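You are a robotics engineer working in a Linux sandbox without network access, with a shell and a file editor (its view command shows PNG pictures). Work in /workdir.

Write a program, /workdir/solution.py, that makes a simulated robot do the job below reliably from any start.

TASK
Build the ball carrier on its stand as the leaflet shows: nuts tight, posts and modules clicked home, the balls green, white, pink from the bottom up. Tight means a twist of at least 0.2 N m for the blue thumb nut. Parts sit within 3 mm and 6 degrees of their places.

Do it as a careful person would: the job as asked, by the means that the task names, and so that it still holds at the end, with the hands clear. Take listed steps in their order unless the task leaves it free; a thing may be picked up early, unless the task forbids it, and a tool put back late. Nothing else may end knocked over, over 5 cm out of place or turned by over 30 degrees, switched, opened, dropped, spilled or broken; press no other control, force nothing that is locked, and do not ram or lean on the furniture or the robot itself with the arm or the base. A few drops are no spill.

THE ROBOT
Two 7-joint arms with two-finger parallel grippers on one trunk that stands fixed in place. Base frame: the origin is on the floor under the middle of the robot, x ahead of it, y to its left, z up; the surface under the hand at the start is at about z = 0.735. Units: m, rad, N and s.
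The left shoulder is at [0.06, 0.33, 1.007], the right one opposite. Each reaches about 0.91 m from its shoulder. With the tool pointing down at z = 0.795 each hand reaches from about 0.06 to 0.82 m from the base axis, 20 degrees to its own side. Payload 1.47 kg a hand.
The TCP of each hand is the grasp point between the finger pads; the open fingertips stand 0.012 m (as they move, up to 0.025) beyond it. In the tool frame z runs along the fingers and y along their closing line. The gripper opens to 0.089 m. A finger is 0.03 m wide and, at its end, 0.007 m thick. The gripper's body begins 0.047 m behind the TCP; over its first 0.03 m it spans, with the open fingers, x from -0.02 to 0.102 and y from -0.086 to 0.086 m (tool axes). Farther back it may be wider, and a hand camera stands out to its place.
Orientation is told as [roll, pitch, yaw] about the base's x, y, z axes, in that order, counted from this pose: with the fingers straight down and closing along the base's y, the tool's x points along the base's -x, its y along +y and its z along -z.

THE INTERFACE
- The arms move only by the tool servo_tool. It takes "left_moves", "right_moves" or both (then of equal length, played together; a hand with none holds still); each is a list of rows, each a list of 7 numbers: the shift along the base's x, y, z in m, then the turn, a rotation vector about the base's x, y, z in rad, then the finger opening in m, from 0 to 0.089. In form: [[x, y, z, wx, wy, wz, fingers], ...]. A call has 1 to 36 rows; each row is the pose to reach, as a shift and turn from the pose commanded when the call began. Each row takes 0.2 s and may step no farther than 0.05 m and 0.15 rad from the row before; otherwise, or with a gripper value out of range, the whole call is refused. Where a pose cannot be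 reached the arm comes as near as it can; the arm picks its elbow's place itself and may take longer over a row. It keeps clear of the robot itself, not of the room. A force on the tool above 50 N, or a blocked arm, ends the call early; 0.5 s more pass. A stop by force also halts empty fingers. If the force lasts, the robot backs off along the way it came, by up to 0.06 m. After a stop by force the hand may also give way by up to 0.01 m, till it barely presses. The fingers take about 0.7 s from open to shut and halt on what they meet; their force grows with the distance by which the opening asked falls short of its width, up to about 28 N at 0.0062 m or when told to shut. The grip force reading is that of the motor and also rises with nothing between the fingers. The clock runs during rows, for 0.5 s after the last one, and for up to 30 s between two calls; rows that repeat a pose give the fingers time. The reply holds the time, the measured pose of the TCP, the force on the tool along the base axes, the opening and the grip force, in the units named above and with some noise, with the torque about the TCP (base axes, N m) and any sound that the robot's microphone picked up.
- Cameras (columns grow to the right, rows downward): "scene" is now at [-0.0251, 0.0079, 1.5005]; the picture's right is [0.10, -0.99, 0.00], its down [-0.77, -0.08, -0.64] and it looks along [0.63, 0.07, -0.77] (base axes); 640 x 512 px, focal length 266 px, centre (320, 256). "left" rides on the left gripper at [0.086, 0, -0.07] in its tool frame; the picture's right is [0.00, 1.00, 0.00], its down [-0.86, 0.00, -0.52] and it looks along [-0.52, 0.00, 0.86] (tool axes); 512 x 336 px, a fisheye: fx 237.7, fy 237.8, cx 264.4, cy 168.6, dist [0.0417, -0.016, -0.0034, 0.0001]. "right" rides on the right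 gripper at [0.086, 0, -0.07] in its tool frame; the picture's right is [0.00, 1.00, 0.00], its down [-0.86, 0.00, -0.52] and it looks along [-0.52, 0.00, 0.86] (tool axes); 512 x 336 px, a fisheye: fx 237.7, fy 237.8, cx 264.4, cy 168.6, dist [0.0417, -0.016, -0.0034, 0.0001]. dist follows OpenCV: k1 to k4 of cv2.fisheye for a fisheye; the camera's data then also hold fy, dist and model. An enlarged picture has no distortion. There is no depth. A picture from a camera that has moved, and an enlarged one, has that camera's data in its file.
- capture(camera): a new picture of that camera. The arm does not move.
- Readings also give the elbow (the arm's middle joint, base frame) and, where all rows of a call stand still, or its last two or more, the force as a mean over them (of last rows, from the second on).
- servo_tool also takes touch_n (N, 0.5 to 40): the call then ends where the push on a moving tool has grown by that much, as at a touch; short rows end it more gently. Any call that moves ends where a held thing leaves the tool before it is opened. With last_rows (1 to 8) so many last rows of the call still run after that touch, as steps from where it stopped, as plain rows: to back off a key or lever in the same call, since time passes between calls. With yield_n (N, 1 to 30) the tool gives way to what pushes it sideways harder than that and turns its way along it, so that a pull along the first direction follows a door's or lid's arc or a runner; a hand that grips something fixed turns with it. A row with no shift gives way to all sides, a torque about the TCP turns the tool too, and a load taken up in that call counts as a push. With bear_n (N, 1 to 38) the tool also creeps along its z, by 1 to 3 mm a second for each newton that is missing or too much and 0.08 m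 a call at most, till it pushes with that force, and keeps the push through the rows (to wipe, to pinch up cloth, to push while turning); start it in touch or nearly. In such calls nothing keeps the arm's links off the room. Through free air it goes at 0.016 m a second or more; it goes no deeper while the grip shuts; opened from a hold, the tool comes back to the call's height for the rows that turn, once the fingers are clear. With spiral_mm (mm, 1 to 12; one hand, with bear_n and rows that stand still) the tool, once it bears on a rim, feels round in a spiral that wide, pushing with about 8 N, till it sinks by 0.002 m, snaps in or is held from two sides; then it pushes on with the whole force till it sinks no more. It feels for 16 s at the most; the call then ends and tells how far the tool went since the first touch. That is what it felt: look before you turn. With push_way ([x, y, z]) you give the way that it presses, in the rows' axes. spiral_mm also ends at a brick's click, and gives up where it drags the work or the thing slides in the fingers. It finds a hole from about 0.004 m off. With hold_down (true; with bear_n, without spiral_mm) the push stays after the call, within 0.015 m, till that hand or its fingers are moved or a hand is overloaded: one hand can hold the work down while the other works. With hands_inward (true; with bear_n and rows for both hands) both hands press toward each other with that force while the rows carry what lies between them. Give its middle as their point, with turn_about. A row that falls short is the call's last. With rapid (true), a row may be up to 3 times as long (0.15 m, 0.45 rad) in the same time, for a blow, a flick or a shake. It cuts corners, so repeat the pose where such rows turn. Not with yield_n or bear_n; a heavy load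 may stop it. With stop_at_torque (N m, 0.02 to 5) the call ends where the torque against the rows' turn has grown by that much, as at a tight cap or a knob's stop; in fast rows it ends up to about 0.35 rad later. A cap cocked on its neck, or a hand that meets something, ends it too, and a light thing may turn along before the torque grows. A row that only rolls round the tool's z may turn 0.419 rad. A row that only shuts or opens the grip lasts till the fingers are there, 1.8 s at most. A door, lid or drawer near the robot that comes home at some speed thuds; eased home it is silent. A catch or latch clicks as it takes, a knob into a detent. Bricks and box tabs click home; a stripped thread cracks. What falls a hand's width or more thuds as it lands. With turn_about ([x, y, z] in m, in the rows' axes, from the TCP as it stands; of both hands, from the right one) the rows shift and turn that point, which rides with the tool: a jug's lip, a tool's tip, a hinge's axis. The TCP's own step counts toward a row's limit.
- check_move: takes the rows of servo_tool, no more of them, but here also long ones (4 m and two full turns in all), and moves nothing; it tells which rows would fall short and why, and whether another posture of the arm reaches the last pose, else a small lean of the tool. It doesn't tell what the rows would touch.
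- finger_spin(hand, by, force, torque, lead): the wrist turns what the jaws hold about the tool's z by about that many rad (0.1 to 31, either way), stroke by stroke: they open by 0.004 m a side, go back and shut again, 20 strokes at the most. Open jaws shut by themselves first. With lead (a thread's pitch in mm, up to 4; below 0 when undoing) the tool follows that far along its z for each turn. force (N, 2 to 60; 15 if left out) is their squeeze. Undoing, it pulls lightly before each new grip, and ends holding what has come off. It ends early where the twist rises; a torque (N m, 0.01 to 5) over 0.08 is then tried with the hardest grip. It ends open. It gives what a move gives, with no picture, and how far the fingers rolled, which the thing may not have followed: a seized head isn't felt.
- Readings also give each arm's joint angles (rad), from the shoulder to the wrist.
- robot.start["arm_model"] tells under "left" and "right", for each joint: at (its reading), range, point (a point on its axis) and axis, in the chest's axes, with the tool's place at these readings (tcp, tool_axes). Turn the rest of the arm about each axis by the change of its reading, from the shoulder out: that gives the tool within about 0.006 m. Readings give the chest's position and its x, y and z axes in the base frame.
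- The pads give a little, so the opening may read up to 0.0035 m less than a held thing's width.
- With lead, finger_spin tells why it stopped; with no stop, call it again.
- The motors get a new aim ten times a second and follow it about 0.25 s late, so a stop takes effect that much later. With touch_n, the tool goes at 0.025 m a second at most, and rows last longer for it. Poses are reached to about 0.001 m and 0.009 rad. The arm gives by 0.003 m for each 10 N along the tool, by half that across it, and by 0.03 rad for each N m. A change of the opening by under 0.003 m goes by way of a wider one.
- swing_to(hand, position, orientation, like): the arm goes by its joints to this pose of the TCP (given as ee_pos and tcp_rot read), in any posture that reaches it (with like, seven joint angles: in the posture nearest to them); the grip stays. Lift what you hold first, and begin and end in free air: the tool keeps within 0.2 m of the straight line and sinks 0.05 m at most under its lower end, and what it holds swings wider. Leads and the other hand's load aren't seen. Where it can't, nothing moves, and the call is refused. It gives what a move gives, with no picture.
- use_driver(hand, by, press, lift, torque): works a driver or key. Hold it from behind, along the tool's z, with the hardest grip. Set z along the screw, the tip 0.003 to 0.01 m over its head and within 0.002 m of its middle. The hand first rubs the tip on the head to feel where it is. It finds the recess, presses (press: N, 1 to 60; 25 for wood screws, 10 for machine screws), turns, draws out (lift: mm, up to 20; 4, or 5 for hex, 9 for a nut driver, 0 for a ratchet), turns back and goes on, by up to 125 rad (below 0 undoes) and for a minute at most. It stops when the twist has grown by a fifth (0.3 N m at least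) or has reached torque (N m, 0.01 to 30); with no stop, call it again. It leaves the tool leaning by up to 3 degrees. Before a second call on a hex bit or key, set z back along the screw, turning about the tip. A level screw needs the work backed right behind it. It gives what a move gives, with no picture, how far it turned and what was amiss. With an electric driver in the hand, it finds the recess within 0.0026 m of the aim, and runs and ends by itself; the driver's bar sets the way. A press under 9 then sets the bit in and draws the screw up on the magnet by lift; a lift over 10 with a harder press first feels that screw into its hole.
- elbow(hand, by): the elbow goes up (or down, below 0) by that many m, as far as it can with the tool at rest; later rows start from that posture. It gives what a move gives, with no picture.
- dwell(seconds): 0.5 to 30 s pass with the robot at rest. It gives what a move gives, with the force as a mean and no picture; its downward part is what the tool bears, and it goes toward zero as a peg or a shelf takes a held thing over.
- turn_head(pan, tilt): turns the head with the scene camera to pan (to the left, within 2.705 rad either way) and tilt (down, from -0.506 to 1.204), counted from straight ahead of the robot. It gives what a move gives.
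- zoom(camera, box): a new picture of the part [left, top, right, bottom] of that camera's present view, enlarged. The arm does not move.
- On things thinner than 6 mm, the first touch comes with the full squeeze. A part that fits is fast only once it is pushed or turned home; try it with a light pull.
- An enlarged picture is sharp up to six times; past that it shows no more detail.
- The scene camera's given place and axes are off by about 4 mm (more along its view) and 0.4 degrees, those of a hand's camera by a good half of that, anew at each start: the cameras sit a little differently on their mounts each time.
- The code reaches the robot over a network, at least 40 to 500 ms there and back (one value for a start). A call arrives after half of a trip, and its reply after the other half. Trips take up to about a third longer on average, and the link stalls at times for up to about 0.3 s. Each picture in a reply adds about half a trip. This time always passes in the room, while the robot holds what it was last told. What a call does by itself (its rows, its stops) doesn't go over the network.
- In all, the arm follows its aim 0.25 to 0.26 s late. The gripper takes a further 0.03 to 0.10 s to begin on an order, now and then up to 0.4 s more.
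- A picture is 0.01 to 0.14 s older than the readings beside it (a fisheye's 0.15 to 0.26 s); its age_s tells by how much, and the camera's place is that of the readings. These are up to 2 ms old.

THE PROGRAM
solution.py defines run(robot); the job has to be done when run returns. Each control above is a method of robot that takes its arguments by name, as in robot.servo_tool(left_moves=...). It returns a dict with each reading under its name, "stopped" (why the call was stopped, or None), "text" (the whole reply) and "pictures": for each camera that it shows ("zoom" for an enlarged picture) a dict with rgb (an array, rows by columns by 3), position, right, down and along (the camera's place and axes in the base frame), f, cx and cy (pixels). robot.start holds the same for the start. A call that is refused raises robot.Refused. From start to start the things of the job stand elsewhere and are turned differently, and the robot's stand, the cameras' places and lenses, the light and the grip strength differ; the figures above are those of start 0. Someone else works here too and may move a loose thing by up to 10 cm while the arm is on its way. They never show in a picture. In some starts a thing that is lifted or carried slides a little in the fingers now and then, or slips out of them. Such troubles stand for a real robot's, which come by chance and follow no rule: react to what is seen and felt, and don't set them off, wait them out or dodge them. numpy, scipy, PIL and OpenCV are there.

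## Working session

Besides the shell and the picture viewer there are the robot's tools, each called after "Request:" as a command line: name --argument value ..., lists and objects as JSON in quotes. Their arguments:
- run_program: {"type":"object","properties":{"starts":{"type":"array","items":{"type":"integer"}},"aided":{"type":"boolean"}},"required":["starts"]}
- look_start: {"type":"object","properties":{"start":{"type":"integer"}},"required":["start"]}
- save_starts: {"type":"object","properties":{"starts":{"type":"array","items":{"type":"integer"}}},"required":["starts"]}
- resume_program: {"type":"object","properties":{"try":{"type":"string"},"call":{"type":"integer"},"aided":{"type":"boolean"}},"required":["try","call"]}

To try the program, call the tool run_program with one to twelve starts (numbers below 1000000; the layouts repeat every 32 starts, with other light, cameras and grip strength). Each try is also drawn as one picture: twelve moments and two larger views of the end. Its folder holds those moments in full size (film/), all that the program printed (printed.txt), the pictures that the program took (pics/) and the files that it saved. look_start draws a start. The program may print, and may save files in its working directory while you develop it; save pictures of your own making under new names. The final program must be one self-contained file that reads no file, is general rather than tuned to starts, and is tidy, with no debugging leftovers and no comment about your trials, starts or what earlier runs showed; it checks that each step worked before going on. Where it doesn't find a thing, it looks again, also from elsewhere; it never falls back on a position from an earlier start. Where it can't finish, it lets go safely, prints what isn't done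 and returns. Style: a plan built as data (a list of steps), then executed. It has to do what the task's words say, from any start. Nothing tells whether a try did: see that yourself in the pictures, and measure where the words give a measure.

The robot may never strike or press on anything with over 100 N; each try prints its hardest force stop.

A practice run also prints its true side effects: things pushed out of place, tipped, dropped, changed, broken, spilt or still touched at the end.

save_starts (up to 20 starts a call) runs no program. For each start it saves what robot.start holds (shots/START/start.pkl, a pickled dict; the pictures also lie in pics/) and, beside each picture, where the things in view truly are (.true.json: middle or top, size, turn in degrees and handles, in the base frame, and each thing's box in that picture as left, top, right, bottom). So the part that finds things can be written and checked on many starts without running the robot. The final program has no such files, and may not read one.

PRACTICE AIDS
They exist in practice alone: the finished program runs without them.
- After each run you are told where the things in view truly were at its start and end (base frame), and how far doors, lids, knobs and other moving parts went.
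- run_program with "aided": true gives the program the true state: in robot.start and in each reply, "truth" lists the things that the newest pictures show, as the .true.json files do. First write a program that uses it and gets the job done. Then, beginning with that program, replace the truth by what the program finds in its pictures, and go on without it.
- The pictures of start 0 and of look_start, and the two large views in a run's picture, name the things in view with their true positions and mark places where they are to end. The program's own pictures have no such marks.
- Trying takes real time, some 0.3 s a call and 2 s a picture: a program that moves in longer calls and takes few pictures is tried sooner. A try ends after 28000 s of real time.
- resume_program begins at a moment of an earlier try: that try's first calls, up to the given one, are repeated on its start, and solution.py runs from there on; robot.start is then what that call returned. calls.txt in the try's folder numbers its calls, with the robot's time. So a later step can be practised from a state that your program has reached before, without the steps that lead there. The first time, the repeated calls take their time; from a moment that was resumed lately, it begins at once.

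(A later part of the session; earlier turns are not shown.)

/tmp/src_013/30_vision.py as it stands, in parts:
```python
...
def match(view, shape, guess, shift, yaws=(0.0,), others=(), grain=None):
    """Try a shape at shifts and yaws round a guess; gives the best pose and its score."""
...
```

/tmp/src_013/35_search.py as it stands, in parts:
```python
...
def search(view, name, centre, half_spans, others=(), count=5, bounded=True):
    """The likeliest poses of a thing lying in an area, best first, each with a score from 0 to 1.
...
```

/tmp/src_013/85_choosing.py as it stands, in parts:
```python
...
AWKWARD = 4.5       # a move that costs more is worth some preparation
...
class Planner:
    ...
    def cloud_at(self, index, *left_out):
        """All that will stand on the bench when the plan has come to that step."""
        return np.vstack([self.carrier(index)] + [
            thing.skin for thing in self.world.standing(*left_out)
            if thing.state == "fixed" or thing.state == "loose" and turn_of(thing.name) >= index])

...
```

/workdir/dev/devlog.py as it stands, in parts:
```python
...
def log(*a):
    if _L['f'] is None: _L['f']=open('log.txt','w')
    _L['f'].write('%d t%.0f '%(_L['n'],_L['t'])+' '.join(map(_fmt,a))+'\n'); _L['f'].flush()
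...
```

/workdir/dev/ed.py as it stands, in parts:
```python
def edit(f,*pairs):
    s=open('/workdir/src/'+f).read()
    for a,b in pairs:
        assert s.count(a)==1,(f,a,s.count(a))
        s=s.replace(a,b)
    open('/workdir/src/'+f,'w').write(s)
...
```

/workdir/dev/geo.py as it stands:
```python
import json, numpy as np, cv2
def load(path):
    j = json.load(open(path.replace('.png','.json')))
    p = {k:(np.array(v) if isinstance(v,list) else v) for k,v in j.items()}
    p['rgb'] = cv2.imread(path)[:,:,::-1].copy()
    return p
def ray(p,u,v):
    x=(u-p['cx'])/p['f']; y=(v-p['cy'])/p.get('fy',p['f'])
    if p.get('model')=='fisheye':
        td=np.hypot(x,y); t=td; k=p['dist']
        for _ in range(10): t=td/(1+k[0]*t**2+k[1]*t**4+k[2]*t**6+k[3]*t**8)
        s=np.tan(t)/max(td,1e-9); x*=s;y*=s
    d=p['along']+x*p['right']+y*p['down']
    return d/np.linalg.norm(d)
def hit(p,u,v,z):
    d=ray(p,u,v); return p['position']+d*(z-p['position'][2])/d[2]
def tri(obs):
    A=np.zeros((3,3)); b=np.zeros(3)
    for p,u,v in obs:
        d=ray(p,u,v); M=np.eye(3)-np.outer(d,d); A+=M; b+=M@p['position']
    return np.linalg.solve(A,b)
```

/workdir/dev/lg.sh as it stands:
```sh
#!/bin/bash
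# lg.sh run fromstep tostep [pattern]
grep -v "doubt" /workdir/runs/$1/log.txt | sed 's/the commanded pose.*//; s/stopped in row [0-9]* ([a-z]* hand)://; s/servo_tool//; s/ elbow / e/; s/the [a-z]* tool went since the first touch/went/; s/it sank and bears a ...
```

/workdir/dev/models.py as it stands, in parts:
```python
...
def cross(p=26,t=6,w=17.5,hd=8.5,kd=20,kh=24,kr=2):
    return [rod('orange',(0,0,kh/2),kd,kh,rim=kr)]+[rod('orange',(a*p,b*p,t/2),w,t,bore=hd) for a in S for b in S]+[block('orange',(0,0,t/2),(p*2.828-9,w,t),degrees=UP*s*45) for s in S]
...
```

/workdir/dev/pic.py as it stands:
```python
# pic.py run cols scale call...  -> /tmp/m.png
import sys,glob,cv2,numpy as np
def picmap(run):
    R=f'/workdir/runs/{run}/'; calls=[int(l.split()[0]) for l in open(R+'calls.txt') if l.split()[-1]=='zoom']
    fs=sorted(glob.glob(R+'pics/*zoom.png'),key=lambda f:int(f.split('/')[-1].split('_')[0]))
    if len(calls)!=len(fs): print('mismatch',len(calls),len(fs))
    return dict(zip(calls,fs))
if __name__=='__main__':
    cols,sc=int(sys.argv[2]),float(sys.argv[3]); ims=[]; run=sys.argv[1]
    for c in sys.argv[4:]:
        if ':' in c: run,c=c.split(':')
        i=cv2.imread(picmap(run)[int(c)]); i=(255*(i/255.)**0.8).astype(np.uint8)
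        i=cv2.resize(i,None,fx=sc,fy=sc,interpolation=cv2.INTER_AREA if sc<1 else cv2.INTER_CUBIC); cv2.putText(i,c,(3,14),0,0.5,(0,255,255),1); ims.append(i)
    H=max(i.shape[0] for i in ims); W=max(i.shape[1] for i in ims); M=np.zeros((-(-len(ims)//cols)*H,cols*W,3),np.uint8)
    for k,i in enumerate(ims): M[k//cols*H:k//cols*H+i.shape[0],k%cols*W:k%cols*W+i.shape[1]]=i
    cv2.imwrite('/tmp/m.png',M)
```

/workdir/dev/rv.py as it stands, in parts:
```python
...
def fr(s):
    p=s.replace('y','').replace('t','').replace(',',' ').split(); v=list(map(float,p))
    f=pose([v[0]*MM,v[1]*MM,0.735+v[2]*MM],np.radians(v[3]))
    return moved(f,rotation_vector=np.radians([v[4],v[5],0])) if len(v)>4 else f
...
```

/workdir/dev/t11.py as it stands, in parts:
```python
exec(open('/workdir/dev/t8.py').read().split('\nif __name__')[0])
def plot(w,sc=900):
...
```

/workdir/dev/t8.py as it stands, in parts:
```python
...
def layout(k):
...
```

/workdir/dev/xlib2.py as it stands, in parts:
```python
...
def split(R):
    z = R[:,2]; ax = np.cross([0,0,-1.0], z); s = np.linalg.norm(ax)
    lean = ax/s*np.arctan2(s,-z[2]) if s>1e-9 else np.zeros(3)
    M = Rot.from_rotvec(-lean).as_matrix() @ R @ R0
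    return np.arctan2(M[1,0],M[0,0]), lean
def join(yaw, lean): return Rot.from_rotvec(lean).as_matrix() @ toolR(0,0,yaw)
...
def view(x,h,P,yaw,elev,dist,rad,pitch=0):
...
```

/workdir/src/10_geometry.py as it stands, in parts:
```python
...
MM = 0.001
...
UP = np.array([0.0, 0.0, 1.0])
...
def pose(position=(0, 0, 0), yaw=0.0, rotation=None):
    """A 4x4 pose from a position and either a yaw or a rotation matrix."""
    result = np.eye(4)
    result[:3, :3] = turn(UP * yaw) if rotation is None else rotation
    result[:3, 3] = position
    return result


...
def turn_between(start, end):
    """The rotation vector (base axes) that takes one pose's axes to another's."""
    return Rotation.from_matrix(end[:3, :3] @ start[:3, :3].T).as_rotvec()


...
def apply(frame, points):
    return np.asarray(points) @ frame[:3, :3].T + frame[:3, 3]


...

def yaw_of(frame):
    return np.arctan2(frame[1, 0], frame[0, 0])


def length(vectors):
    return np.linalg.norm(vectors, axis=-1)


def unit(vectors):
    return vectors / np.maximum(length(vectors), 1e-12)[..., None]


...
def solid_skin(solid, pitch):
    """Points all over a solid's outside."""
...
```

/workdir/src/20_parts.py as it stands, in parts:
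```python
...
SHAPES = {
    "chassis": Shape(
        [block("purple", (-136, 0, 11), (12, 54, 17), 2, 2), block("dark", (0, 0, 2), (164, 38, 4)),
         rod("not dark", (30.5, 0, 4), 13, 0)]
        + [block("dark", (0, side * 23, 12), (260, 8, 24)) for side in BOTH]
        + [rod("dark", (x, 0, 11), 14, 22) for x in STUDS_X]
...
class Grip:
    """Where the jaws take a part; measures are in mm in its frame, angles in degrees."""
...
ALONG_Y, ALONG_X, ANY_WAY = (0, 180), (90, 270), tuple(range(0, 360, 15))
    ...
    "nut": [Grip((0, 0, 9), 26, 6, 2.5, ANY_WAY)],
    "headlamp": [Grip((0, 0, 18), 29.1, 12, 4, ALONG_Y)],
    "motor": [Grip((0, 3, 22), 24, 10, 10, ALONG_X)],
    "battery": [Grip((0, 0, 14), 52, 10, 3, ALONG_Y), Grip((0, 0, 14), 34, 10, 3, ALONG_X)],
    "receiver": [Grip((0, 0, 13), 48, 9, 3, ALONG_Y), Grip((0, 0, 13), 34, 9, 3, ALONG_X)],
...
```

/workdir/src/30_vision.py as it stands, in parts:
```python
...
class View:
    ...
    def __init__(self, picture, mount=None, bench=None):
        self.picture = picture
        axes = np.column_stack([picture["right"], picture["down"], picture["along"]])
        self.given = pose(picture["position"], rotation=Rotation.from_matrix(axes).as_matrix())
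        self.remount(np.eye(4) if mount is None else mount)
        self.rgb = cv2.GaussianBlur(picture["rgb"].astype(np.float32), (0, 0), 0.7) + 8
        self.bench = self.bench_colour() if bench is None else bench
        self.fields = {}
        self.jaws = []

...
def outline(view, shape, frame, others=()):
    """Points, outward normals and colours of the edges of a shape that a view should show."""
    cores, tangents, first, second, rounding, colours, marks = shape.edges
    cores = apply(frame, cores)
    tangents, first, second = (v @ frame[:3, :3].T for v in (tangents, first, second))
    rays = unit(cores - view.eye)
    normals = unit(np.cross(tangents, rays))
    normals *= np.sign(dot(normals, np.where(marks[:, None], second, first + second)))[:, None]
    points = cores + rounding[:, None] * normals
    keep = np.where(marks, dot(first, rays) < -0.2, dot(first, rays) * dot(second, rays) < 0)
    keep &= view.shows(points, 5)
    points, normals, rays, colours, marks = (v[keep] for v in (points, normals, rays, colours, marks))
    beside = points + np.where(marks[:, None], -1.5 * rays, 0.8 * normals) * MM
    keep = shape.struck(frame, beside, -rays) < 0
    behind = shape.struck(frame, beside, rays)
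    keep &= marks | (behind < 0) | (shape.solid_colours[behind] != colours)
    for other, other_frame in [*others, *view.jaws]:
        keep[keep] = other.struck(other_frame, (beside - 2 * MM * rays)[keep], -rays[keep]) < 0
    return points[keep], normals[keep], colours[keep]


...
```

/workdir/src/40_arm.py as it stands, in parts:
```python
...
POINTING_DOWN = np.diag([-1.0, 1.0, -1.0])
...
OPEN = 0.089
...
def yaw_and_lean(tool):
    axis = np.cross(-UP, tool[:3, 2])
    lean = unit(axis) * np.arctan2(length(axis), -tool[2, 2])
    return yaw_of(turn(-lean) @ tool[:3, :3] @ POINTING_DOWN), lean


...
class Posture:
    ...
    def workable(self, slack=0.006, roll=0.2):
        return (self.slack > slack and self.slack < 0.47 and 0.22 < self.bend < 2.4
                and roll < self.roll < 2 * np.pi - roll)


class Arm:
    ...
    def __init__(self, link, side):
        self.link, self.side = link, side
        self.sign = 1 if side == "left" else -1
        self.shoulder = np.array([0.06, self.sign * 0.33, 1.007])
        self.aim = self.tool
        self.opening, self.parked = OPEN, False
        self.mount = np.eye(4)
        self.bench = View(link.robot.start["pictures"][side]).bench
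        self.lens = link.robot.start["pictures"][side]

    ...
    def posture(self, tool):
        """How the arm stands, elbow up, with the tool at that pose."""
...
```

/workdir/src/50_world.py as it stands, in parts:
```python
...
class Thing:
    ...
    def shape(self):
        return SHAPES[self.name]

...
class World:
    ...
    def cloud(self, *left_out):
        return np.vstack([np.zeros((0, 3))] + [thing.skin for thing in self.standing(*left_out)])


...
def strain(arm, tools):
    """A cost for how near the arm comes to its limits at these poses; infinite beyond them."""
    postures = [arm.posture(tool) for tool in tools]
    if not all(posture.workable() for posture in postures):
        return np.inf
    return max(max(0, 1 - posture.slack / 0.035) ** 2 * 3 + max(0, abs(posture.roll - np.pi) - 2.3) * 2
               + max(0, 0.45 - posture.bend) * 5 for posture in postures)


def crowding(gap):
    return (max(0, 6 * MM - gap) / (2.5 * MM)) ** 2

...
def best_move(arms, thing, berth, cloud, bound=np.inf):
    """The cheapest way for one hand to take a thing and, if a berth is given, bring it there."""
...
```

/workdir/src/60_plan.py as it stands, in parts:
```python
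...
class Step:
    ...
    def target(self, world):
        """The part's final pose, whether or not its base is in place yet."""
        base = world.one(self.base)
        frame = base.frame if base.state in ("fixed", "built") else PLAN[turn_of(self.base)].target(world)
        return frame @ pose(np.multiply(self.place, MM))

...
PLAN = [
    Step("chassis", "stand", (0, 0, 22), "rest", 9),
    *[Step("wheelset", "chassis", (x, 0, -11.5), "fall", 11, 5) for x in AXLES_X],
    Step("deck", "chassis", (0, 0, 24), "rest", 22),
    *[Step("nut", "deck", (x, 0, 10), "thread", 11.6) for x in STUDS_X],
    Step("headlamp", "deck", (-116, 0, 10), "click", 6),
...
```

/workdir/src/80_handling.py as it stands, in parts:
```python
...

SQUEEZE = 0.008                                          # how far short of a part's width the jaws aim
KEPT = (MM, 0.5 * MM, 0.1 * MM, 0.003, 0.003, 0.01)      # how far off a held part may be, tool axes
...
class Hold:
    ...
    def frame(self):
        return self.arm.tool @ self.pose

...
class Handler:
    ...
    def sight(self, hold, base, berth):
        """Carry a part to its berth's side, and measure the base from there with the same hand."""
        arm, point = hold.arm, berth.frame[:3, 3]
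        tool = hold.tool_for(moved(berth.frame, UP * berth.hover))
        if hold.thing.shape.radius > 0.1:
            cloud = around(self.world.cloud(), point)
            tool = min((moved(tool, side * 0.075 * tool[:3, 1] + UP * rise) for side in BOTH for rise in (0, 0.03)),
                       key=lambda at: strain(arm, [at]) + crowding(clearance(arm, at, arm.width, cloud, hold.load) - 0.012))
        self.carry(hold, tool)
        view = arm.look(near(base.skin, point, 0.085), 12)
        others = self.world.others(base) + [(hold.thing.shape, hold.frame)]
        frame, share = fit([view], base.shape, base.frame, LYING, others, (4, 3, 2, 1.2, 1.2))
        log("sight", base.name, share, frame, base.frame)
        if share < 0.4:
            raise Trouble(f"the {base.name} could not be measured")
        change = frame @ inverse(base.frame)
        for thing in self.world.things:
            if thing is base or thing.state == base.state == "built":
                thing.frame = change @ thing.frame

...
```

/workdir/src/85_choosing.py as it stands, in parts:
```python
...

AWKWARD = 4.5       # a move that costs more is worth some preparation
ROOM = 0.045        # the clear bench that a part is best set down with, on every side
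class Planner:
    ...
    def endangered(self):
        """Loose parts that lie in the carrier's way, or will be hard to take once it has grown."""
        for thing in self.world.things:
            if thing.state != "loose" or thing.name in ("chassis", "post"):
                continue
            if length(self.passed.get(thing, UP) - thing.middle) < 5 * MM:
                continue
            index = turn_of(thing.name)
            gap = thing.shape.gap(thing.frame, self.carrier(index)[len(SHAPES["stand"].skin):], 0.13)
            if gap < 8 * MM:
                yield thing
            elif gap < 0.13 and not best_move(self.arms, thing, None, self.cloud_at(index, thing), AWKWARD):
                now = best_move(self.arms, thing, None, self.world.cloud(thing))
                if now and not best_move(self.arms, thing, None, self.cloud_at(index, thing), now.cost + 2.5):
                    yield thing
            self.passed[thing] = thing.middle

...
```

```bash
cd /workdir && dev/lg.sh 017_start2 8 9 'MOVE|TROUB|found|inspect|closed|thud|left the' | cut -c1-150; echo; dev/lg.sh 017_start11 0 1 'battery|TROUB|found|closed' | head -12| cut -c1-150;  dev/lg.sh 017_start11 8 9 'battery|TROUB|found|closed' | cut -c1-150; dev/lg.sh 017_start5 15 16 'frame|TROUB|found|closed' | cut -c1-150; grep -h "^853 \|^852 " runs/017_start2/arms.txt | cut -c1-120; grep -h "^49[23] " runs/017_start5/arms.txt | cut -c1-120; python dev/pic.py 017_start2 3 0.6 $(dev/lg.sh 017_start2 8 9 inspect | awk '{print $1}')
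```

```text
817 t1618 MOVE battery left 0 0.00 [360.8 -32.3 -0.0 y14.8] to None
820 t1628 inspect battery 0.91 [361.7 -32.9 0.0 y15.1] [360.8 -32.3 -0.0 y14.8]
823 t1634 closed 52.10 52.00 (27.40) (0.28 -0.01 0.05) e(4.61 1.63 -2.05)
828 t1645 TROUBLE the deck could not be measured
844 t1676 MOVE battery left 0 0.00 [361.7 -32.9 0.0 y15.1] to None
847 t1684 inspect battery 0.92 [361.7 -33.2 0.0 y15.5] [361.7 -32.9 0.0 y15.1]
850 t1690 closed 51.80 52.00 (27.70) (-0.03 -0.43 1.15) e(1.69 4.41 -1.19)
852 t1694    >   the held thing left the tool
852 t1694 TROUBLE  the held thing left the tool; 
853 t1696    >  heard: thud
872 t1737 found battery [451.8 -124.1 0.0 y73.8]
872 t1737 MOVE battery left 0 0.00 [451.8 -124.1 0.0 y73.8] to None
874 t1741 inspect battery 0.61 [451.6 -123.9 0.0 y73.8] [451.8 -124.1 0.0 y73.8]
877 t1747 closed 51.60 52.00 (27.90) (0.41 -0.41 -0.35) e(51.12 44.68 -13.29)
882 t1757 TROUBLE the deck could not be measured
898 t1786 MOVE battery left 0 0.00 [451.6 -123.9 0.0 y73.8] to None
901 t1796 inspect battery 0.53 [451.1 -124.4 -0.0 y80.1] [451.6 -123.9 0.0 y73.8]
904 t1801 closed 54.10 52.00 (24.20) (-0.13 0.06 -0.15) e(4.46 0.73 1.41)
904 t1801 TROUBLE the jaws did not close on the battery
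910 t1810 MOVE battery left 0 0.00 [451.1 -124.4 -0.0 y80.1] to None
913 t1818 inspect battery 0.63 [450.7 -123.9 0.0 y74.6] [451.1 -124.4 -0.0 y80.1]
916 t1824 closed 51.90 52.00 (27.60) (-0.08 -1.13 0.15) e(7.18 4.52 -1.26)
918 t1829    >   the held thing left the tool
918 t1829 TROUBLE  the held thing left the tool; 
938 t1872 found battery [468.1 -67.5 -0.0 y105.6]
938 t1872 MOVE battery left 0 0.00 [468.1 -67.5 -0.0 y105.6] to None
940 t1876 inspect battery 0.57 [468.7 -68.4 -0.0 y100.4] [468.1 -67.5 -0.0 y105.6]
943 t1881 closed 52.30 52.00 (22.10) (-0.25 0.46 0.25) e(39.31 41.51 -9.57)
948 t1891 TROUBLE the deck could not be measured

43 t110 MOVE battery left 0 0.00 [610.5 205.9 -0.0 y45.8] to [402.5 -129.0 -0.0 y90.0]
46 t120 inspect battery 0.94 [611.6 205.7 0.0 y46.5] [610.5 205.9 -0.0 y45.8]
49 t125 closed 51.90 52.00 (16.50) (-0.89 0.80 1.15) e(3.45 12.04 -1.03)
50 t127 TROUBLE the battery has left the hand
56 t135 found battery [609.3 208.5 -0.0 y43.6]
56 t135 MOVE battery left 0 0.00 [609.3 208.5 -0.0 y43.6] to [402.5 -129.0 -0.0 y90.0]
59 t144 inspect battery 0.93 [610.3 207.9 0.0 y44.8] [609.3 208.5 -0.0 y43.6]
62 t150 closed 52.20 52.00 (17.90) (-0.37 -0.90 0.25) e(1.28 7.26 1.57)
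81 t186 closed 48.20 48.00 (16.70) (-0.26 -0.14 0.95) e(2.67 1.00 3.47)
100 t226 closed 54.10 54.00 (18.00) (0.10 0.51 -0.40) e(1.06 2.17 0.87)
394 t973 === STEP 8 battery real 873
398 t978 MOVE battery left 0 0.00 [402.5 -129.0 -0.0 y90.0] to None
401 t988 inspect battery 0.92 [401.9 -129.5 0.0 y90.0] [402.5 -129.0 -0.0 y90.0]
404 t993 closed 52.20 52.00 (17.70) (-0.37 -0.23 -0.15) e(3.85 0.64 1.53)
406 t997 TROUBLE  the held thing left the tool; 
412 t1005 found battery [425.0 -167.0 -0.0 y146.8]
412 t1005 MOVE battery left 0 0.00 [425.0 -167.0 -0.0 y146.8] to None
415 t1013 inspect battery 0.92 [425.5 -167.1 0.0 y144.9] [425.0 -167.0 -0.0 y146.8]
418 t1019 closed 51.90 52.00 (17.20) (-0.21 0.50 -1.35) e(4.80 5.22 -1.84)
481 t1160 === STEP 15 purple frame real 1028
485 t1166 MOVE purple frame right 0 0.00 [324.6 189.1 -0.0 y58.1] to None
488 t1175 inspect purple frame 0.68 [325.8 187.9 0.0 y58.0] [324.6 189.1 -0.0 y58.1]
491 t1181 closed 64.80 64.40 (22.40) (0.22 -0.50 1.57) e(2.52 -1.93 0.82)
493 t1187 TROUBLE  the held thing left the tool; 
499 t1194 found purple frame [327.3 187.9 -0.0 y53.9]
499 t1194 MOVE purple frame right 0 0.00 [327.3 187.9 -0.0 y53.9] to None
502 t1205 inspect purple frame 0.69 [328.4 186.9 0.0 y53.7] [327.3 187.9 -0.0 y53.9]
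505 t1211 closed 64.70 64.40 (22.30) (-0.39 -0.84 0.37) e(6.76 -2.34 -2.58)
852 servo_tool l [0.3795, -0.0248, 0.862] [-0.001, -0.002, 0.632] q [0.808, 0.161, 0.031, 2.168, -0.01, 0.81, -1.663] e 
853 servo_tool l [0.3794, -0.025, 0.862] [-0.001, -0.002, 0.632] q [0.808, 0.161, 0.031, 2.168, -0.01, 0.81, -1.663] e [
492 servo_tool r [0.3252, 0.1878, 0.7861] [0.002, -0.002, -2.126] q [1.07, 0.599, 0.031, 1.754, -0.026, 0.791, 0.099] e 
493 servo_tool r [0.3261, 0.1877, 1.0294] [0.002, 0.004, -2.126] q [1.044, 0.368, 0.068, 1.386, -0.026, 1.386, 0.098] e 
```

View /tmp/m.png

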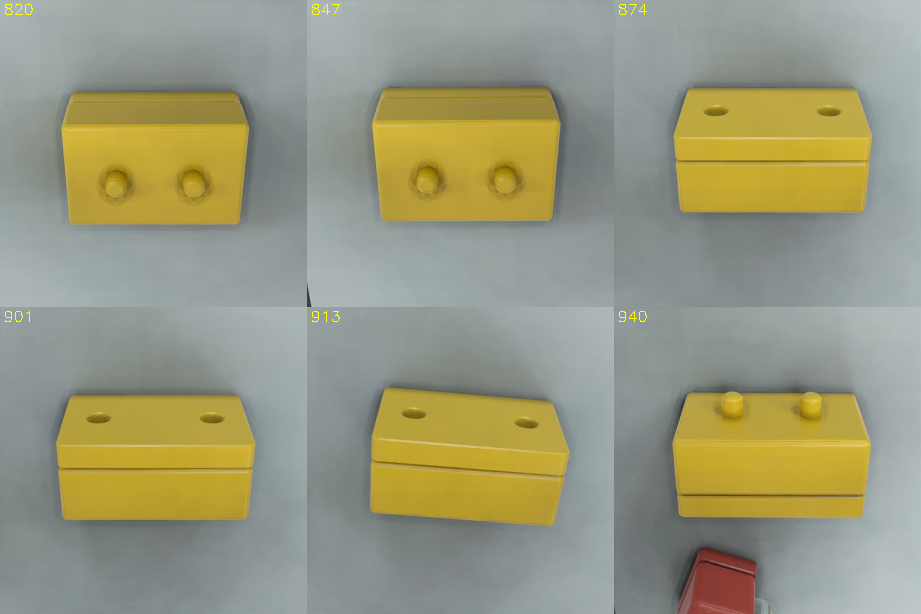

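```bash
cd /workdir && cat dev/t8.py; cat dev/ed.py; nproc
```

```text
# offline planner check on true layouts
exec(open('/workdir/dev/t6.py').read().split("if __name__")[0])
STANDS={0:(611,105),1:(610,207),2:(574,109),3:(528,63),4:(619,160),5:(516,14),6:(672,55),7:(516,58),9:(567,119),11:(627,53),13:(571,152),14:(529,174),15:(677,118),17:(585,108),18:(523,108),8:(522,210)}
class FakeArm(Arm):
    def __init__(s,side): s.side=side; s.sign=1 if side=='left' else -1; s.shoulder=np.array([0.06,s.sign*0.33,1.007])
class FakeView:
    def __init__(s,c): s.c=c
    def sample(s,col,p,b): return ((p[...,0]>s.c[0]-0.265)&(p[...,1]>s.c[1]-0.44)).astype(float)
def layout(k):
    w=World(); c=np.array([*STANDS[k],735])*MM
    for n,d,yaw in (('stand',(0,0),-90),('post holder',(58,-300),90),('ball tray',(-10,-300),90),('wheel tray',(33,274),90),('gear',(-77,505),0),('leaflet',(148,10),0),('leaflet',(148,800),0)):
        w.things.append(Thing(n,pose(c+np.array([*d,0])*MM,np.radians(yaw)),'fixed'))
    for x in (-69,-23,23,69): w.things.append(Thing('post',w.one('post holder').frame@pose([x*MM,0,0.015])))
    for n,ts in truth(k).items():
        for t in ts:
            if n not in SHAPES: continue
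            yaw=np.radians(t['yaw']); p=np.array(t['centre'])-turn(UP*yaw)@SHAPES[n].middle; p[2]=max(0.735,p[2]) if n=='wheelset' or 'ball' in n else 0.735
            w.things.append(Thing(n,pose(p,yaw)))
    return w,FakeView(c)
def log(*a): pass
if __name__=='__main__':
  arms=[FakeArm('left'),FakeArm('right')]
  for k in map(int,sys.argv[1].split(',')):
    w,view=layout(k); out=[]; T0=time.time(); P=Planner(w,arms)
    for st in PLAN:
        t0=time.time()
        for tries in range(8):
            try: move,spot=P.next_move(st,view)
            except Trouble as e: out.append('%s:NONE'%st.part); move=None; break
            if spot is None: break
            out.append('<%s %s%d/%.1f to %d,%d>'%(move.thing.name,move.arm.side[0],move.pick.lean,move.cost,*(spot[:2,3]*1e3))); move.thing.frame=spot
        th=move.thing if move else w.named(st.part,'loose')[0]
        if move:
            a=move.arm; berth=st.berth(w)
            s=moved(th.frame@move.pick.tool,UP*LIFT); g=moved(berth.frame@move.place.tool,UP*berth.hover)
            r=route(a,s,g,None,move.pick.width,w.cloud(th),(th.shape,inverse(move.pick.tool)))
            if move.cost>1.5 or not r: out.append('%s:%s%d/%.1f%s'%(st.part[:6],a.side[0],move.pick.lean,move.cost,'' if r else ' NOROUTE'))
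        th.frame=st.target(w); th.state='built'
        if time.time()-t0>10: out.append('[%s %.0fs]'%(st.part[:4],time.time()-t0))
    print(k,' '.join(out),'%.0fs'%(time.time()-T0),flush=True)
def edit(f,*pairs):
    s=open('/workdir/src/'+f).read()
    for a,b in pairs:
        assert s.count(a)==1,(f,a,s.count(a))
        s=s.replace(a,b)
    open('/workdir/src/'+f,'w').write(s)
def between(f,a,b,new):
    s=open('/workdir/src/'+f).read(); i=s.index(a); j=s.index(b,i) if b else len(s)
    open('/workdir/src/'+f,'w').write(s[:i]+new+s[j:])
2
```

```bash
cd /workdir && cp -r src /tmp/src_017 && cat > /tmp/top.py <<'E'
exec(open('/workdir/dev/t8.py').read().split("if __name__")[0])
def top(k,w=None,S=0.62):
    if w is None: w,_=layout(k)
    im=np.full((int(620*S),int(1250*S),3),235,np.uint8)
    px=lambda p:np.stack([(0.72-p[...,1])*1000*S,(0.86-p[...,0])*1000*S],-1).astype(np.int32)
    for st in PLAN[:14]:
        for s in SHAPES[st.part].solids: cv2.polylines(im,[cv2.convexHull(px(apply(st.target(w),solid_skin(s,0.004))))],True,(200,150,150),1)
    for t in w.things:
        if t.name=='leaflet':
            for zmax in (0.02,0.15): sk=t.skin; cv2.polylines(im,[cv2.convexHull(px(sk[sk[:,2]<0.735+zmax]))],True,(150,150,150),1)
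            continue
        for s in t.shape.solids: cv2.polylines(im,[cv2.convexHull(px(apply(t.frame,solid_skin(s,0.004))))],True,(0,0,0) if t.state=='loose' else (0,120,200),1)
        if t.state=='loose' and t.name!='post': cv2.putText(im,t.name[:5],tuple(map(int,px(t.middle)+[8,-8])),0,0.35,(0,0,255),1)
    cv2.putText(im,str(k),(5,20),0,0.7,(0,0,0),2); return im
if __name__=='__main__':
    ims=[top(int(k)) for k in sys.argv[1].split(',')]
    cv2.imwrite('/tmp/m.png',np.vstack([np.hstack(ims[i:i+2]) for i in range(0,len(ims),2)]))
E
cp /tmp/top.py dev/top.py; python dev/top.py 9,4,18,2,5,1
```

```text
Traceback (most recent call last):
  File "/workdir/dev/top.py", line 1, in <module>
    exec(open('/workdir/dev/t8.py').read().split("if __name__")[0])
    ~~~~^^^^^^^^^^^^^^^^^^^^^^^^^^^^^^^^^^^^^^^^^^^^^^^^^^^^^^^^^^^
  File "<string>", line 2
    exec(open('/workdir/dev/t6.py').read().split("
                                                 ^
SyntaxError: unterminated string literal (detected at line 2)
```

View /tmp/m.png

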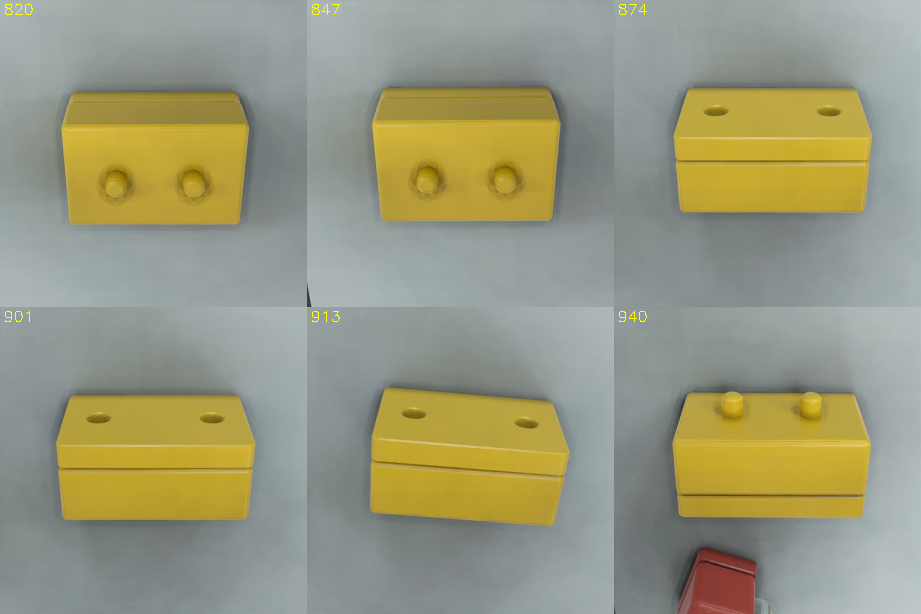

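```bash
cd /workdir && sed -i '1s/.*/exec(open("\/workdir\/dev\/t8.py").read().split("\\nif __name__")[0])/' dev/top.py && python dev/top.py 9,4,18,2,5,1
```

```text
(no output)
```

View /tmp/m.png

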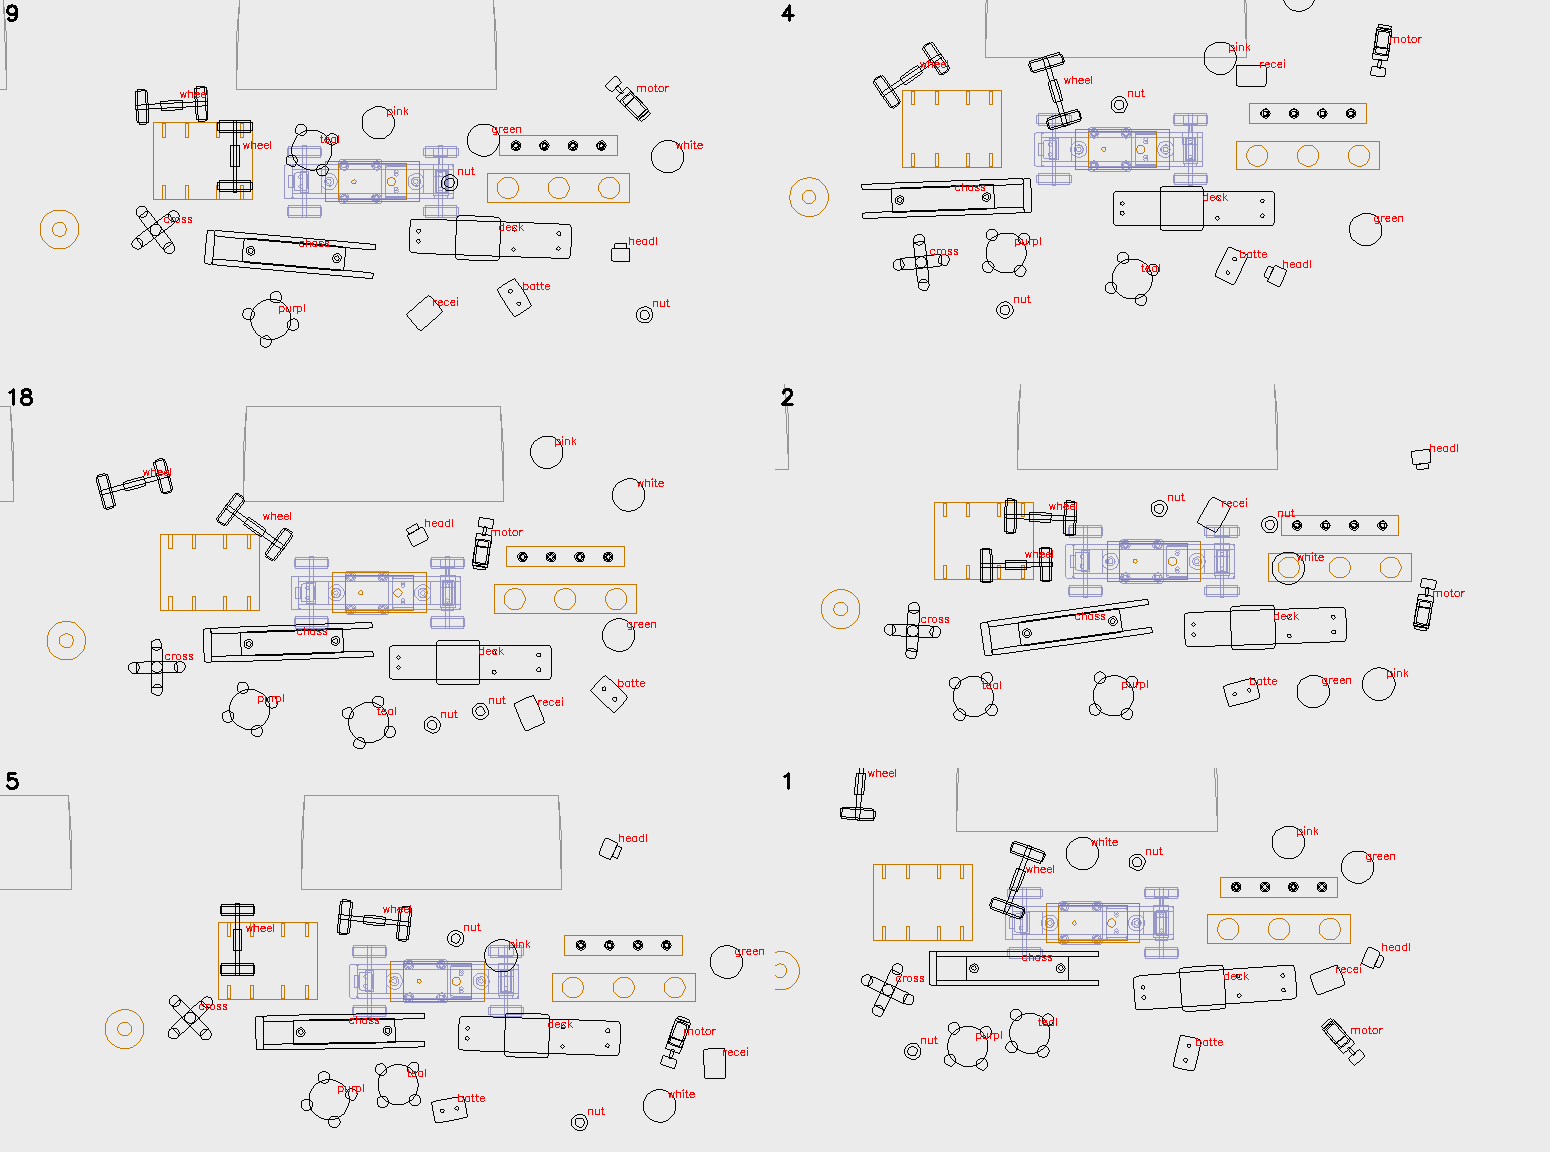

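```bash
cd /workdir && cat > /tmp/e.py <<'E'
exec(open('/workdir/dev/ed.py').read())
edit('10_geometry.py',('''def yaw_of(frame):''','''def squared(frame):
    """A pose freed of rounding errors."""
    return pose(frame[:3, 3], rotation=Rotation.from_matrix(frame[:3, :3]).as_matrix())


def yaw_of(frame):'''))
edit('30_vision.py',('''        self.given = pose(picture["position"], rotation=Rotation.from_matrix(axes).as_matrix())''','''        self.given = squared(pose(picture["position"], rotation=axes))'''),
('''    points = cores + rounding[:, None] * normals
''','''    normals = unit(normals - rays * (rounding / length(cores - view.eye))[:, None])
    points = cores + rounding[:, None] * normals
'''))
edit('80_handling.py',('thing.frame = change @ thing.frame','thing.frame = squared(change @ thing.frame)'),
 ('SQUEEZE = 0.008 ','SQUEEZE = 0.02  '))
edit('20_parts.py',('''    "headlamp": [Grip((0, 0, 18), 29.1, 12, 4, ALONG_Y)],
    "motor": [Grip((0, 3, 22), 24, 10, 10, ALONG_X)],
''','''    "headlamp": [Grip((0, 0, 18), 29.1, 12, 4, ALONG_Y), Grip((-4.2, 0, 18), 29.5, 10, 4, ALONG_X)],
    "motor": [Grip((0, 3, 22), 24, 10, 10, ALONG_X)]
    + [Grip((0, y, 22), 24, 4.5, 12, ALONG_X, (0, -14, 14, -28, 28)) for y in (3, -14, 20, 38)]
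    + [Grip((0, 13.2, 22), 81.7, 7, 5, ALONG_Y)],
'''))
edit('40_arm.py',('''        self.opening, self.parked = OPEN, False
''','''        self.opening, self.parked = OPEN, False
        self.shunned = []       # poses of the tool at which something went wrong
'''))
edit('50_world.py',('''    """A cost for how near the arm comes to its limits at these poses; infinite beyond them."""
    postures = [arm.posture(tool) for tool in tools]
    if not all(posture.workable() for posture in postures):
        return np.inf
    return max(max(0, 1 - posture.slack / 0.035) ** 2 * 3 + max(0, abs(posture.roll - np.pi) - 2.3) * 2
               + max(0, 0.45 - posture.bend) * 5 for posture in postures)
''','''    """A cost for how near the arm comes to its limits at these poses; infinite beyond them."""
    postures = [arm.posture(tool) for tool in tools]
    other_arm = min(length((point - arm.shoulder * [1, -1, 1])[:2]) for point in (tools[0][:3, 3], postures[0].wrist))
    if other_arm < 0.27 or not all(posture.workable() for posture in postures):
        return np.inf
    failures = sum(length(tools[0][:3, 3] - tool[:3, 3]) < 0.03 and length(turn_between(tools[0], tool)) < 0.4
                   for tool in arm.shunned)
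    return 2 * failures + max(max(0, 1 - posture.slack / 0.035) ** 2 * 3 + max(0, abs(posture.roll - np.pi) - 2.3) * 2
                              + max(0, 0.45 - posture.bend) * 5 for posture in postures)
'''))
edit('85_choosing.py',('''            elif gap < 0.13 and not best_move(self.arms, thing, None, self.cloud_at(index, thing), AWKWARD):
                now = best_move(self.arms, thing, None, self.world.cloud(thing))
                if now and not best_move(self.arms, thing, None, self.cloud_at(index, thing), now.cost + 2.5):
                    yield thing
''','''            elif gap < 0.13 and not best_move(self.arms, thing, None, self.cloud_at(index, thing), EASY):
                now = best_move(self.arms, thing, None, self.world.cloud(thing))
                if now and not best_move(self.arms, thing, None, self.cloud_at(index, thing), now.cost + 1):
                    yield thing
'''),('AWKWARD = 4.5 ','EASY = 2.0          # a move that costs less leaves room for error\nAWKWARD = 4.5 '))
E
python /tmp/e.py; sed -i 's/s.shoulder=np.array(\[0.06,s.sign\*0.33,1.007\])/s.shoulder=np.array([0.06,s.sign*0.33,1.007]); s.shunned=[]/' dev/t8.py; (timeout 560 python dev/t8.py 9,18,2,5,1,0,3,7 > /tmp/o1 2>&1 &  timeout 560 python dev/t8.py 4,6,8,11,13,14,15,17 > /tmp/o2 2>&1; wait); cat /tmp/o1 /tmp/o2
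```

```text
9 <deck l0/0.5 to 347,509> <teal frame l0/0.0 to 347,-230> <nut r0/0.1 to 327,-50> [chas 12s] white :r0/1.6 32s
18 deck:r0/1.6 motor:l0/2.8 16s
2 <wheelset l0/0.0 to 354,79> <receiver r0/0.0 to 334,279> <nut l-20/4.1 to 374,59> [nut 19s] <headlamp r0/0.0 to 454,-100> 41s
5 <deck l0/0.3 to 376,-176> <pink ball l0/0.0 to 276,-116> 14s
1 <wheelset l0/0.0 to 370,-82> wheels:l20/6.5 headla:l-10/4.1 post:r20/3.2 post:l20/3.2 <green ball r0/0.0 to 490,-43> white :l10/1.8 pink b:l30/3.6 34s
0 <deck l0/0.0 to 411,75> <purple frame l0/0.2 to 391,515> <white ball r0/0.1 to 371,-265> <nut l0/0.1 to 511,-145> post:r20/3.2 green :r10/2.0 pink b:r0/1.6 23s
3 <wheelset l0/0.0 to 308,193> <teal frame l0/0.2 to 428,413> <battery l0/0.0 to 288,-47> motor:r-10/1.6 17s
7 <white ball l0/0.0 to 296,-32> <battery l0/0.0 to 296,-112> 10s
4 <wheelset l0/0.0 to 379,-210> deck:r-42/17.9 [deck 12s] motor:r10/3.4 receiver:NONE post:l10/1.6 post:l20/3.1 post:r20/3.5 <white ball r30/5.3 to 479,-70> pink ball:NONE 40s
6 <wheelset l0/0.0 to 432,444> <deck l0/0.0 to 612,464> <headlamp r10/2.9 to 552,44> wheels:l10/2.1 nut:l0/1.8 post:r10/1.9 post:r20/3.8 post:r20/3.1 green :r10/3.5 white :r0/1.8 pink b:r10/2.3 23s
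8 <wheelset l0/0.0 to 382,220> <deck l0/0.2 to 302,640> <purple frame l0/0.7 to 402,-20> <nut l0/0.0 to 402,-200> 18s
11 <battery l0/0.0 to 407,-117> <receiver r0/0.4 to 387,-297> deck:r0/1.6 post:r10/2.4 green :r0/1.6 white :r0/1.6 pink b:r0/1.6 12s
13 <purple frame l0/0.0 to 351,-258> <pink ball l0/0.0 to 391,122> <receiver l0/0.0 to 331,-178> <headlamp r-10/0.8 to 471,-78> green :r0/2.2 white :r0/1.7 19s
14 <purple frame l0/0.2 to 309,44> <nut l0/0.0 to 349,-215> motor:l0/3.6 green :r0/1.6 19s
15 <wheelset l0/0.0 to 437,-151> <battery l0/0.3 to 437,48> wheels:l0/1.7 <nut l20/3.1 to 517,28> receiv:r-10/3.8 post:r20/3.8 post:l30/9.1 post:r20/3.1 post:r20/5.1 <green ball r0/0.0 to 477,-71> <white ball r0/0.0 to 437,-111> <pink ball r30/3.5 to 497,-51> 34s
17 <wheelset l0/0.0 to 385,38> <white ball l0/0.0 to 425,218> post:l10/1.9 green :r0/1.6 16s
```

```bash
cd /workdir && cat > dev/probestat.py <<'E'
import sys,re,glob,numpy as np,collections
exec(open('/workdir/dev/rv.py').read())
steps=list(map(int,sys.argv[2].split(','))); D=collections.defaultdict(list)
for R in sorted(glob.glob(f'/workdir/runs/{sys.argv[1]}_start*')):
    tools={}
    for l in open(R+'/arms.txt'):
        m=re.match(r'(\d+) \w+ ([lr]) (\[.*?\]) (\[.*?\]) q.* w (\S+)',l)
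        if m: tools[int(m.group(1))]=pose(eval(m.group(3)),rotation=Rotation.from_euler('xyz',eval(m.group(4))).as_matrix()@POINTING_DOWN)
    step=None; out=[]; P=None
    for l in open(R+'/log.txt'):
        w=l.split()
        if w[2]=='===': step=int(w[4]); P=None; out=[]; D[step].append((R.split('start')[1],out))
        if step not in steps: continue
        F=[fr(s) for s in re.findall(r'\[([^]]*)\]',l) if ' y' in s]
        if w[2]=='MOVE': P=None; side=re.search('(left|right) (\S+)',l); out.append(side[1][0]+side[2])
        if w[2]=='sight': P=F[0]@pose(np.array(PLAN[step].place)*MM); new=True
        if w[2] in('lowered','pressed') and P is not None:
            T=tools[max(k for k in tools if k<=int(w[0]))]; y=T[:3,1]; x=unit(np.cross(y,-UP)); d=(F[0][:3,3]-P[:3,3])/MM
            if new and len(out) and out[-1][0] in 'lr': out[-1]+='/%d'%np.degrees(yaw_and_lean(T)[0])
            out.append(('(%.1f,%.1f)'%(d@x,d@y) if new or w[2]=='pressed' else '')+'%s%.1f'%('p' if w[2]=='pressed' else 'h',d[2])); new=False
        if 'snap' in l: out.append('SNAP')
        if w[2]=='verify' and P is not None: d=(F[0][:3,3]-P[:3,3])/MM; out.append('V%s(%.1f,%.1f,%.1f)'%(w[3][1:],d@x,d@y,d[2]))
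        if w[2]=='TROUBLE': out.append('!')
for s in steps:
    print('==',s,PLAN[s].part)
    for k,o in D[s]: print(' ',k,' '.join(o)[:int(sys.argv[3]) if len(sys.argv)>3 else 230])
E
python dev/probestat.py 017 4,5 22 2>/dev/null | tr '\n' ' '; echo; python dev/probestat.py 017 6,7,8,9,10,11,12,13 2>/dev/null| grep -v "^  \(17\|2\|1\) "
```

```text
== 4 nut   0 l0/-90 (0.0,0.6)h11.5    1 l0/-90 (-1.1,0.2)h10.7   11 l0/-89 (-0.1,1.1)h10.8   13 l0/-90 (-0.7,-0.1)h11.   17 l0/-89 (0.1,-0.1)h12.0   2 l0/-90 (-0.5,0.3)h10.9   5 l0/-90 (0.0,0.4)h12.0    9 l0/-89 (-0.0,0.4)h10.9 == 5 nut   0 l0/-90 (-0.6,0.6)h7.5    1 l0/-90 (0.4,0.0)h11.9    11 l0/-89 (-0.0,0.3)h7.3    13 r0/-89 (-0.4,0.1)h11.1   17 r0/-90 (3.8,0.8)h12.0    2 r-20 ! r-20 ! r-20 ! r   5 l10 ! ! ! ! ! !   9 r0/-90 (-0.6,0.7)h11.6 
== 6 headlamp
  0 l0/-91 (-1.3,1.0)h5.8 SNAP (-0.1,0.1)h0.0 V.75(2.1,0.4,2.5)
  11 l0/90 (0.1,-0.5)h4.8 SNAP (1.2,0.6)h2.1 V.83(2.4,1.2,2.6)
  13 r-10 l0 SNAP (1.0,0.8)h0.4 V.85(2.0,0.1,2.2)
  5 r0/-90 (0.8,0.1)h7.5 (0.9,0.5)h6.0 (1.1,-0.6)h5.2 (-2.1,-0.9)h6.2 (0.8,-0.0)h2.4 SNAP h-2.2 V.76(2.3,1.4,2.4)
  9 l-10 SNAP (0.4,-0.8)h0.4 V.87(1.8,-0.1,2.0)
== 7 motor
  0 r0/179 (0.6,0.4)h5.6 (0.6,0.1)h1.0 SNAP h-0.4 V.83(1.4,0.4,-0.5)
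  11 r0/0 (-0.1,0.2)h1.2 SNAP h-0.1 V.72(-2.8,-0.1,-3.3)
  13 l0/-179 (0.9,-0.9)h5.8 SNAP (-0.5,-0.3)h0.2 V.85(0.1,-0.4,-0.5)
  5 r0 SNAP (0.5,-0.1)h0.2 V.80(-1.6,-0.3,-2.4)
  9 ! ! ! ! ! !
== 8 battery
  0 l0/-89 (-0.7,0.8)h5.7 SNAP (0.6,-0.4)h0.2 V.96(1.0,-0.4,0.2)
  11 l0 ! l0/-89 (-0.2,0.1)h4.8 (-0.7,-0.1)h-0.5 SNAP h-1.7 V.98(-0.3,-0.4,0.0)
  13 l0/-90 (-0.3,0.1)h1.2 SNAP h0.0 V.96(0.9,0.1,-0.2)
  5 l0/-90 (0.3,0.0)h5.1 (-0.6,-0.1)h1.5 SNAP h0.1 V.99(0.2,-0.1,-0.1)
  9 l0/-90 (-0.3,0.4)h4.6 (0.1,0.5)h4.7 SNAP (0.8,-0.4)h0.1 V.99(0.4,-0.5,-0.1)
== 9 receiver
  0 l0 SNAP (-0.4,-0.3)h0.3 V.99(0.1,0.1,0.3)
  11 l0/-88 (-0.2,0.1)h1.3 SNAP h0.1 V.98(-0.3,-0.2,-0.0)
  13 l0/-89 (1.3,1.1)h6.0 (-0.0,0.1)h4.8 (1.8,0.8)h6.2 SNAP (-0.7,0.2)h0.3 V.00(0.1,-0.4,0.1)
  5 r0 SNAP (0.2,-0.5)h0.8 V.00(-0.2,0.3,0.3)
  9 l0/-89 (-0.0,0.3)h4.9 (-0.6,0.1)h1.6 SNAP h0.6 V.98(-0.0,-0.1,0.1)
== 10 post
  0 r10 SNAP (-0.2,-0.3)h1.4 V.79(-1.2,0.2,0.2)
  11 r10 SNAP (-0.1,-0.3)h0.7 V.76(-2.2,-0.1,0.9)
  13 l10/-88 (-0.3,0.4)h2.0 SNAP h0.9 V.69(0.3,-0.3,-0.4)
  5 r0 SNAP (0.5,0.1)h0.8 V.70(-2.1,0.2,-0.9)
  9 r-10/0 (-0.5,-0.5)h9.4 (-0.3,-1.2)h9.6 SNAP (1.2,-0.0)h0.7 V.66(-0.2,-0.4,-0.8)
== 11 post
  0 l20 SNAP (0.3,-0.5)h1.7 V.73(0.4,0.2,1.4)
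  11 r10 SNAP (0.2,-0.4)h0.7 V.79(0.2,0.4,-0.1)
  13 l10/46 (-0.3,-0.5)h2.5 SNAP h1.6 V.77(-0.0,-0.7,0.0)
  5 r0 SNAP (0.1,0.1)h1.1 V.75(-1.0,0.6,-0.1)
  9 l10 SNAP (0.5,-0.4)h0.7 V.80(-0.8,0.1,1.4)
== 12 post
  0 r10 SNAP (0.4,0.0)h1.5 V.83(-1.4,0.0,0.2)
  11 r0 SNAP (0.3,0.1)h0.9 V.53(-3.3,0.4,-0.7)
  13 r10 SNAP (-0.0,-0.3)h1.2 V.83(-0.8,0.3,1.3)
  5 r0 SNAP (0.4,-0.2)h0.9 V.60(-2.2,0.3,-1.0)
  9 r0 SNAP (-0.1,-0.8)h1.0 V.53(-2.3,-0.0,-0.6)
== 13 post
  0 r10/-150 (-0.1,-0.6)h10.1 SNAP (-0.2,0.0)h1.3 V.76(-0.3,0.5,0.1)
  11 r10 SNAP (0.9,-0.1)h0.7 V.84(-0.2,0.4,0.8)
  13 r10 SNAP (-0.1,-0.4)h0.7 h0.7 h0.6 ! (314.5,-32.3)h-3.0 h-6.2 h-7.5 h-7.1 h-6.4 h-3.7 h1.4 h0.6 h0.3 r10 ! r10 ! ! ! !
  5 r0 SNAP (0.2,-0.2)h1.1 V.91(-1.5,-0.4,0.4)
  9 r10/-149 (-0.0,-1.0)h9.6 SNAP (0.2,0.0)h0.6 V.66(-0.9,0.5,0.4)
```

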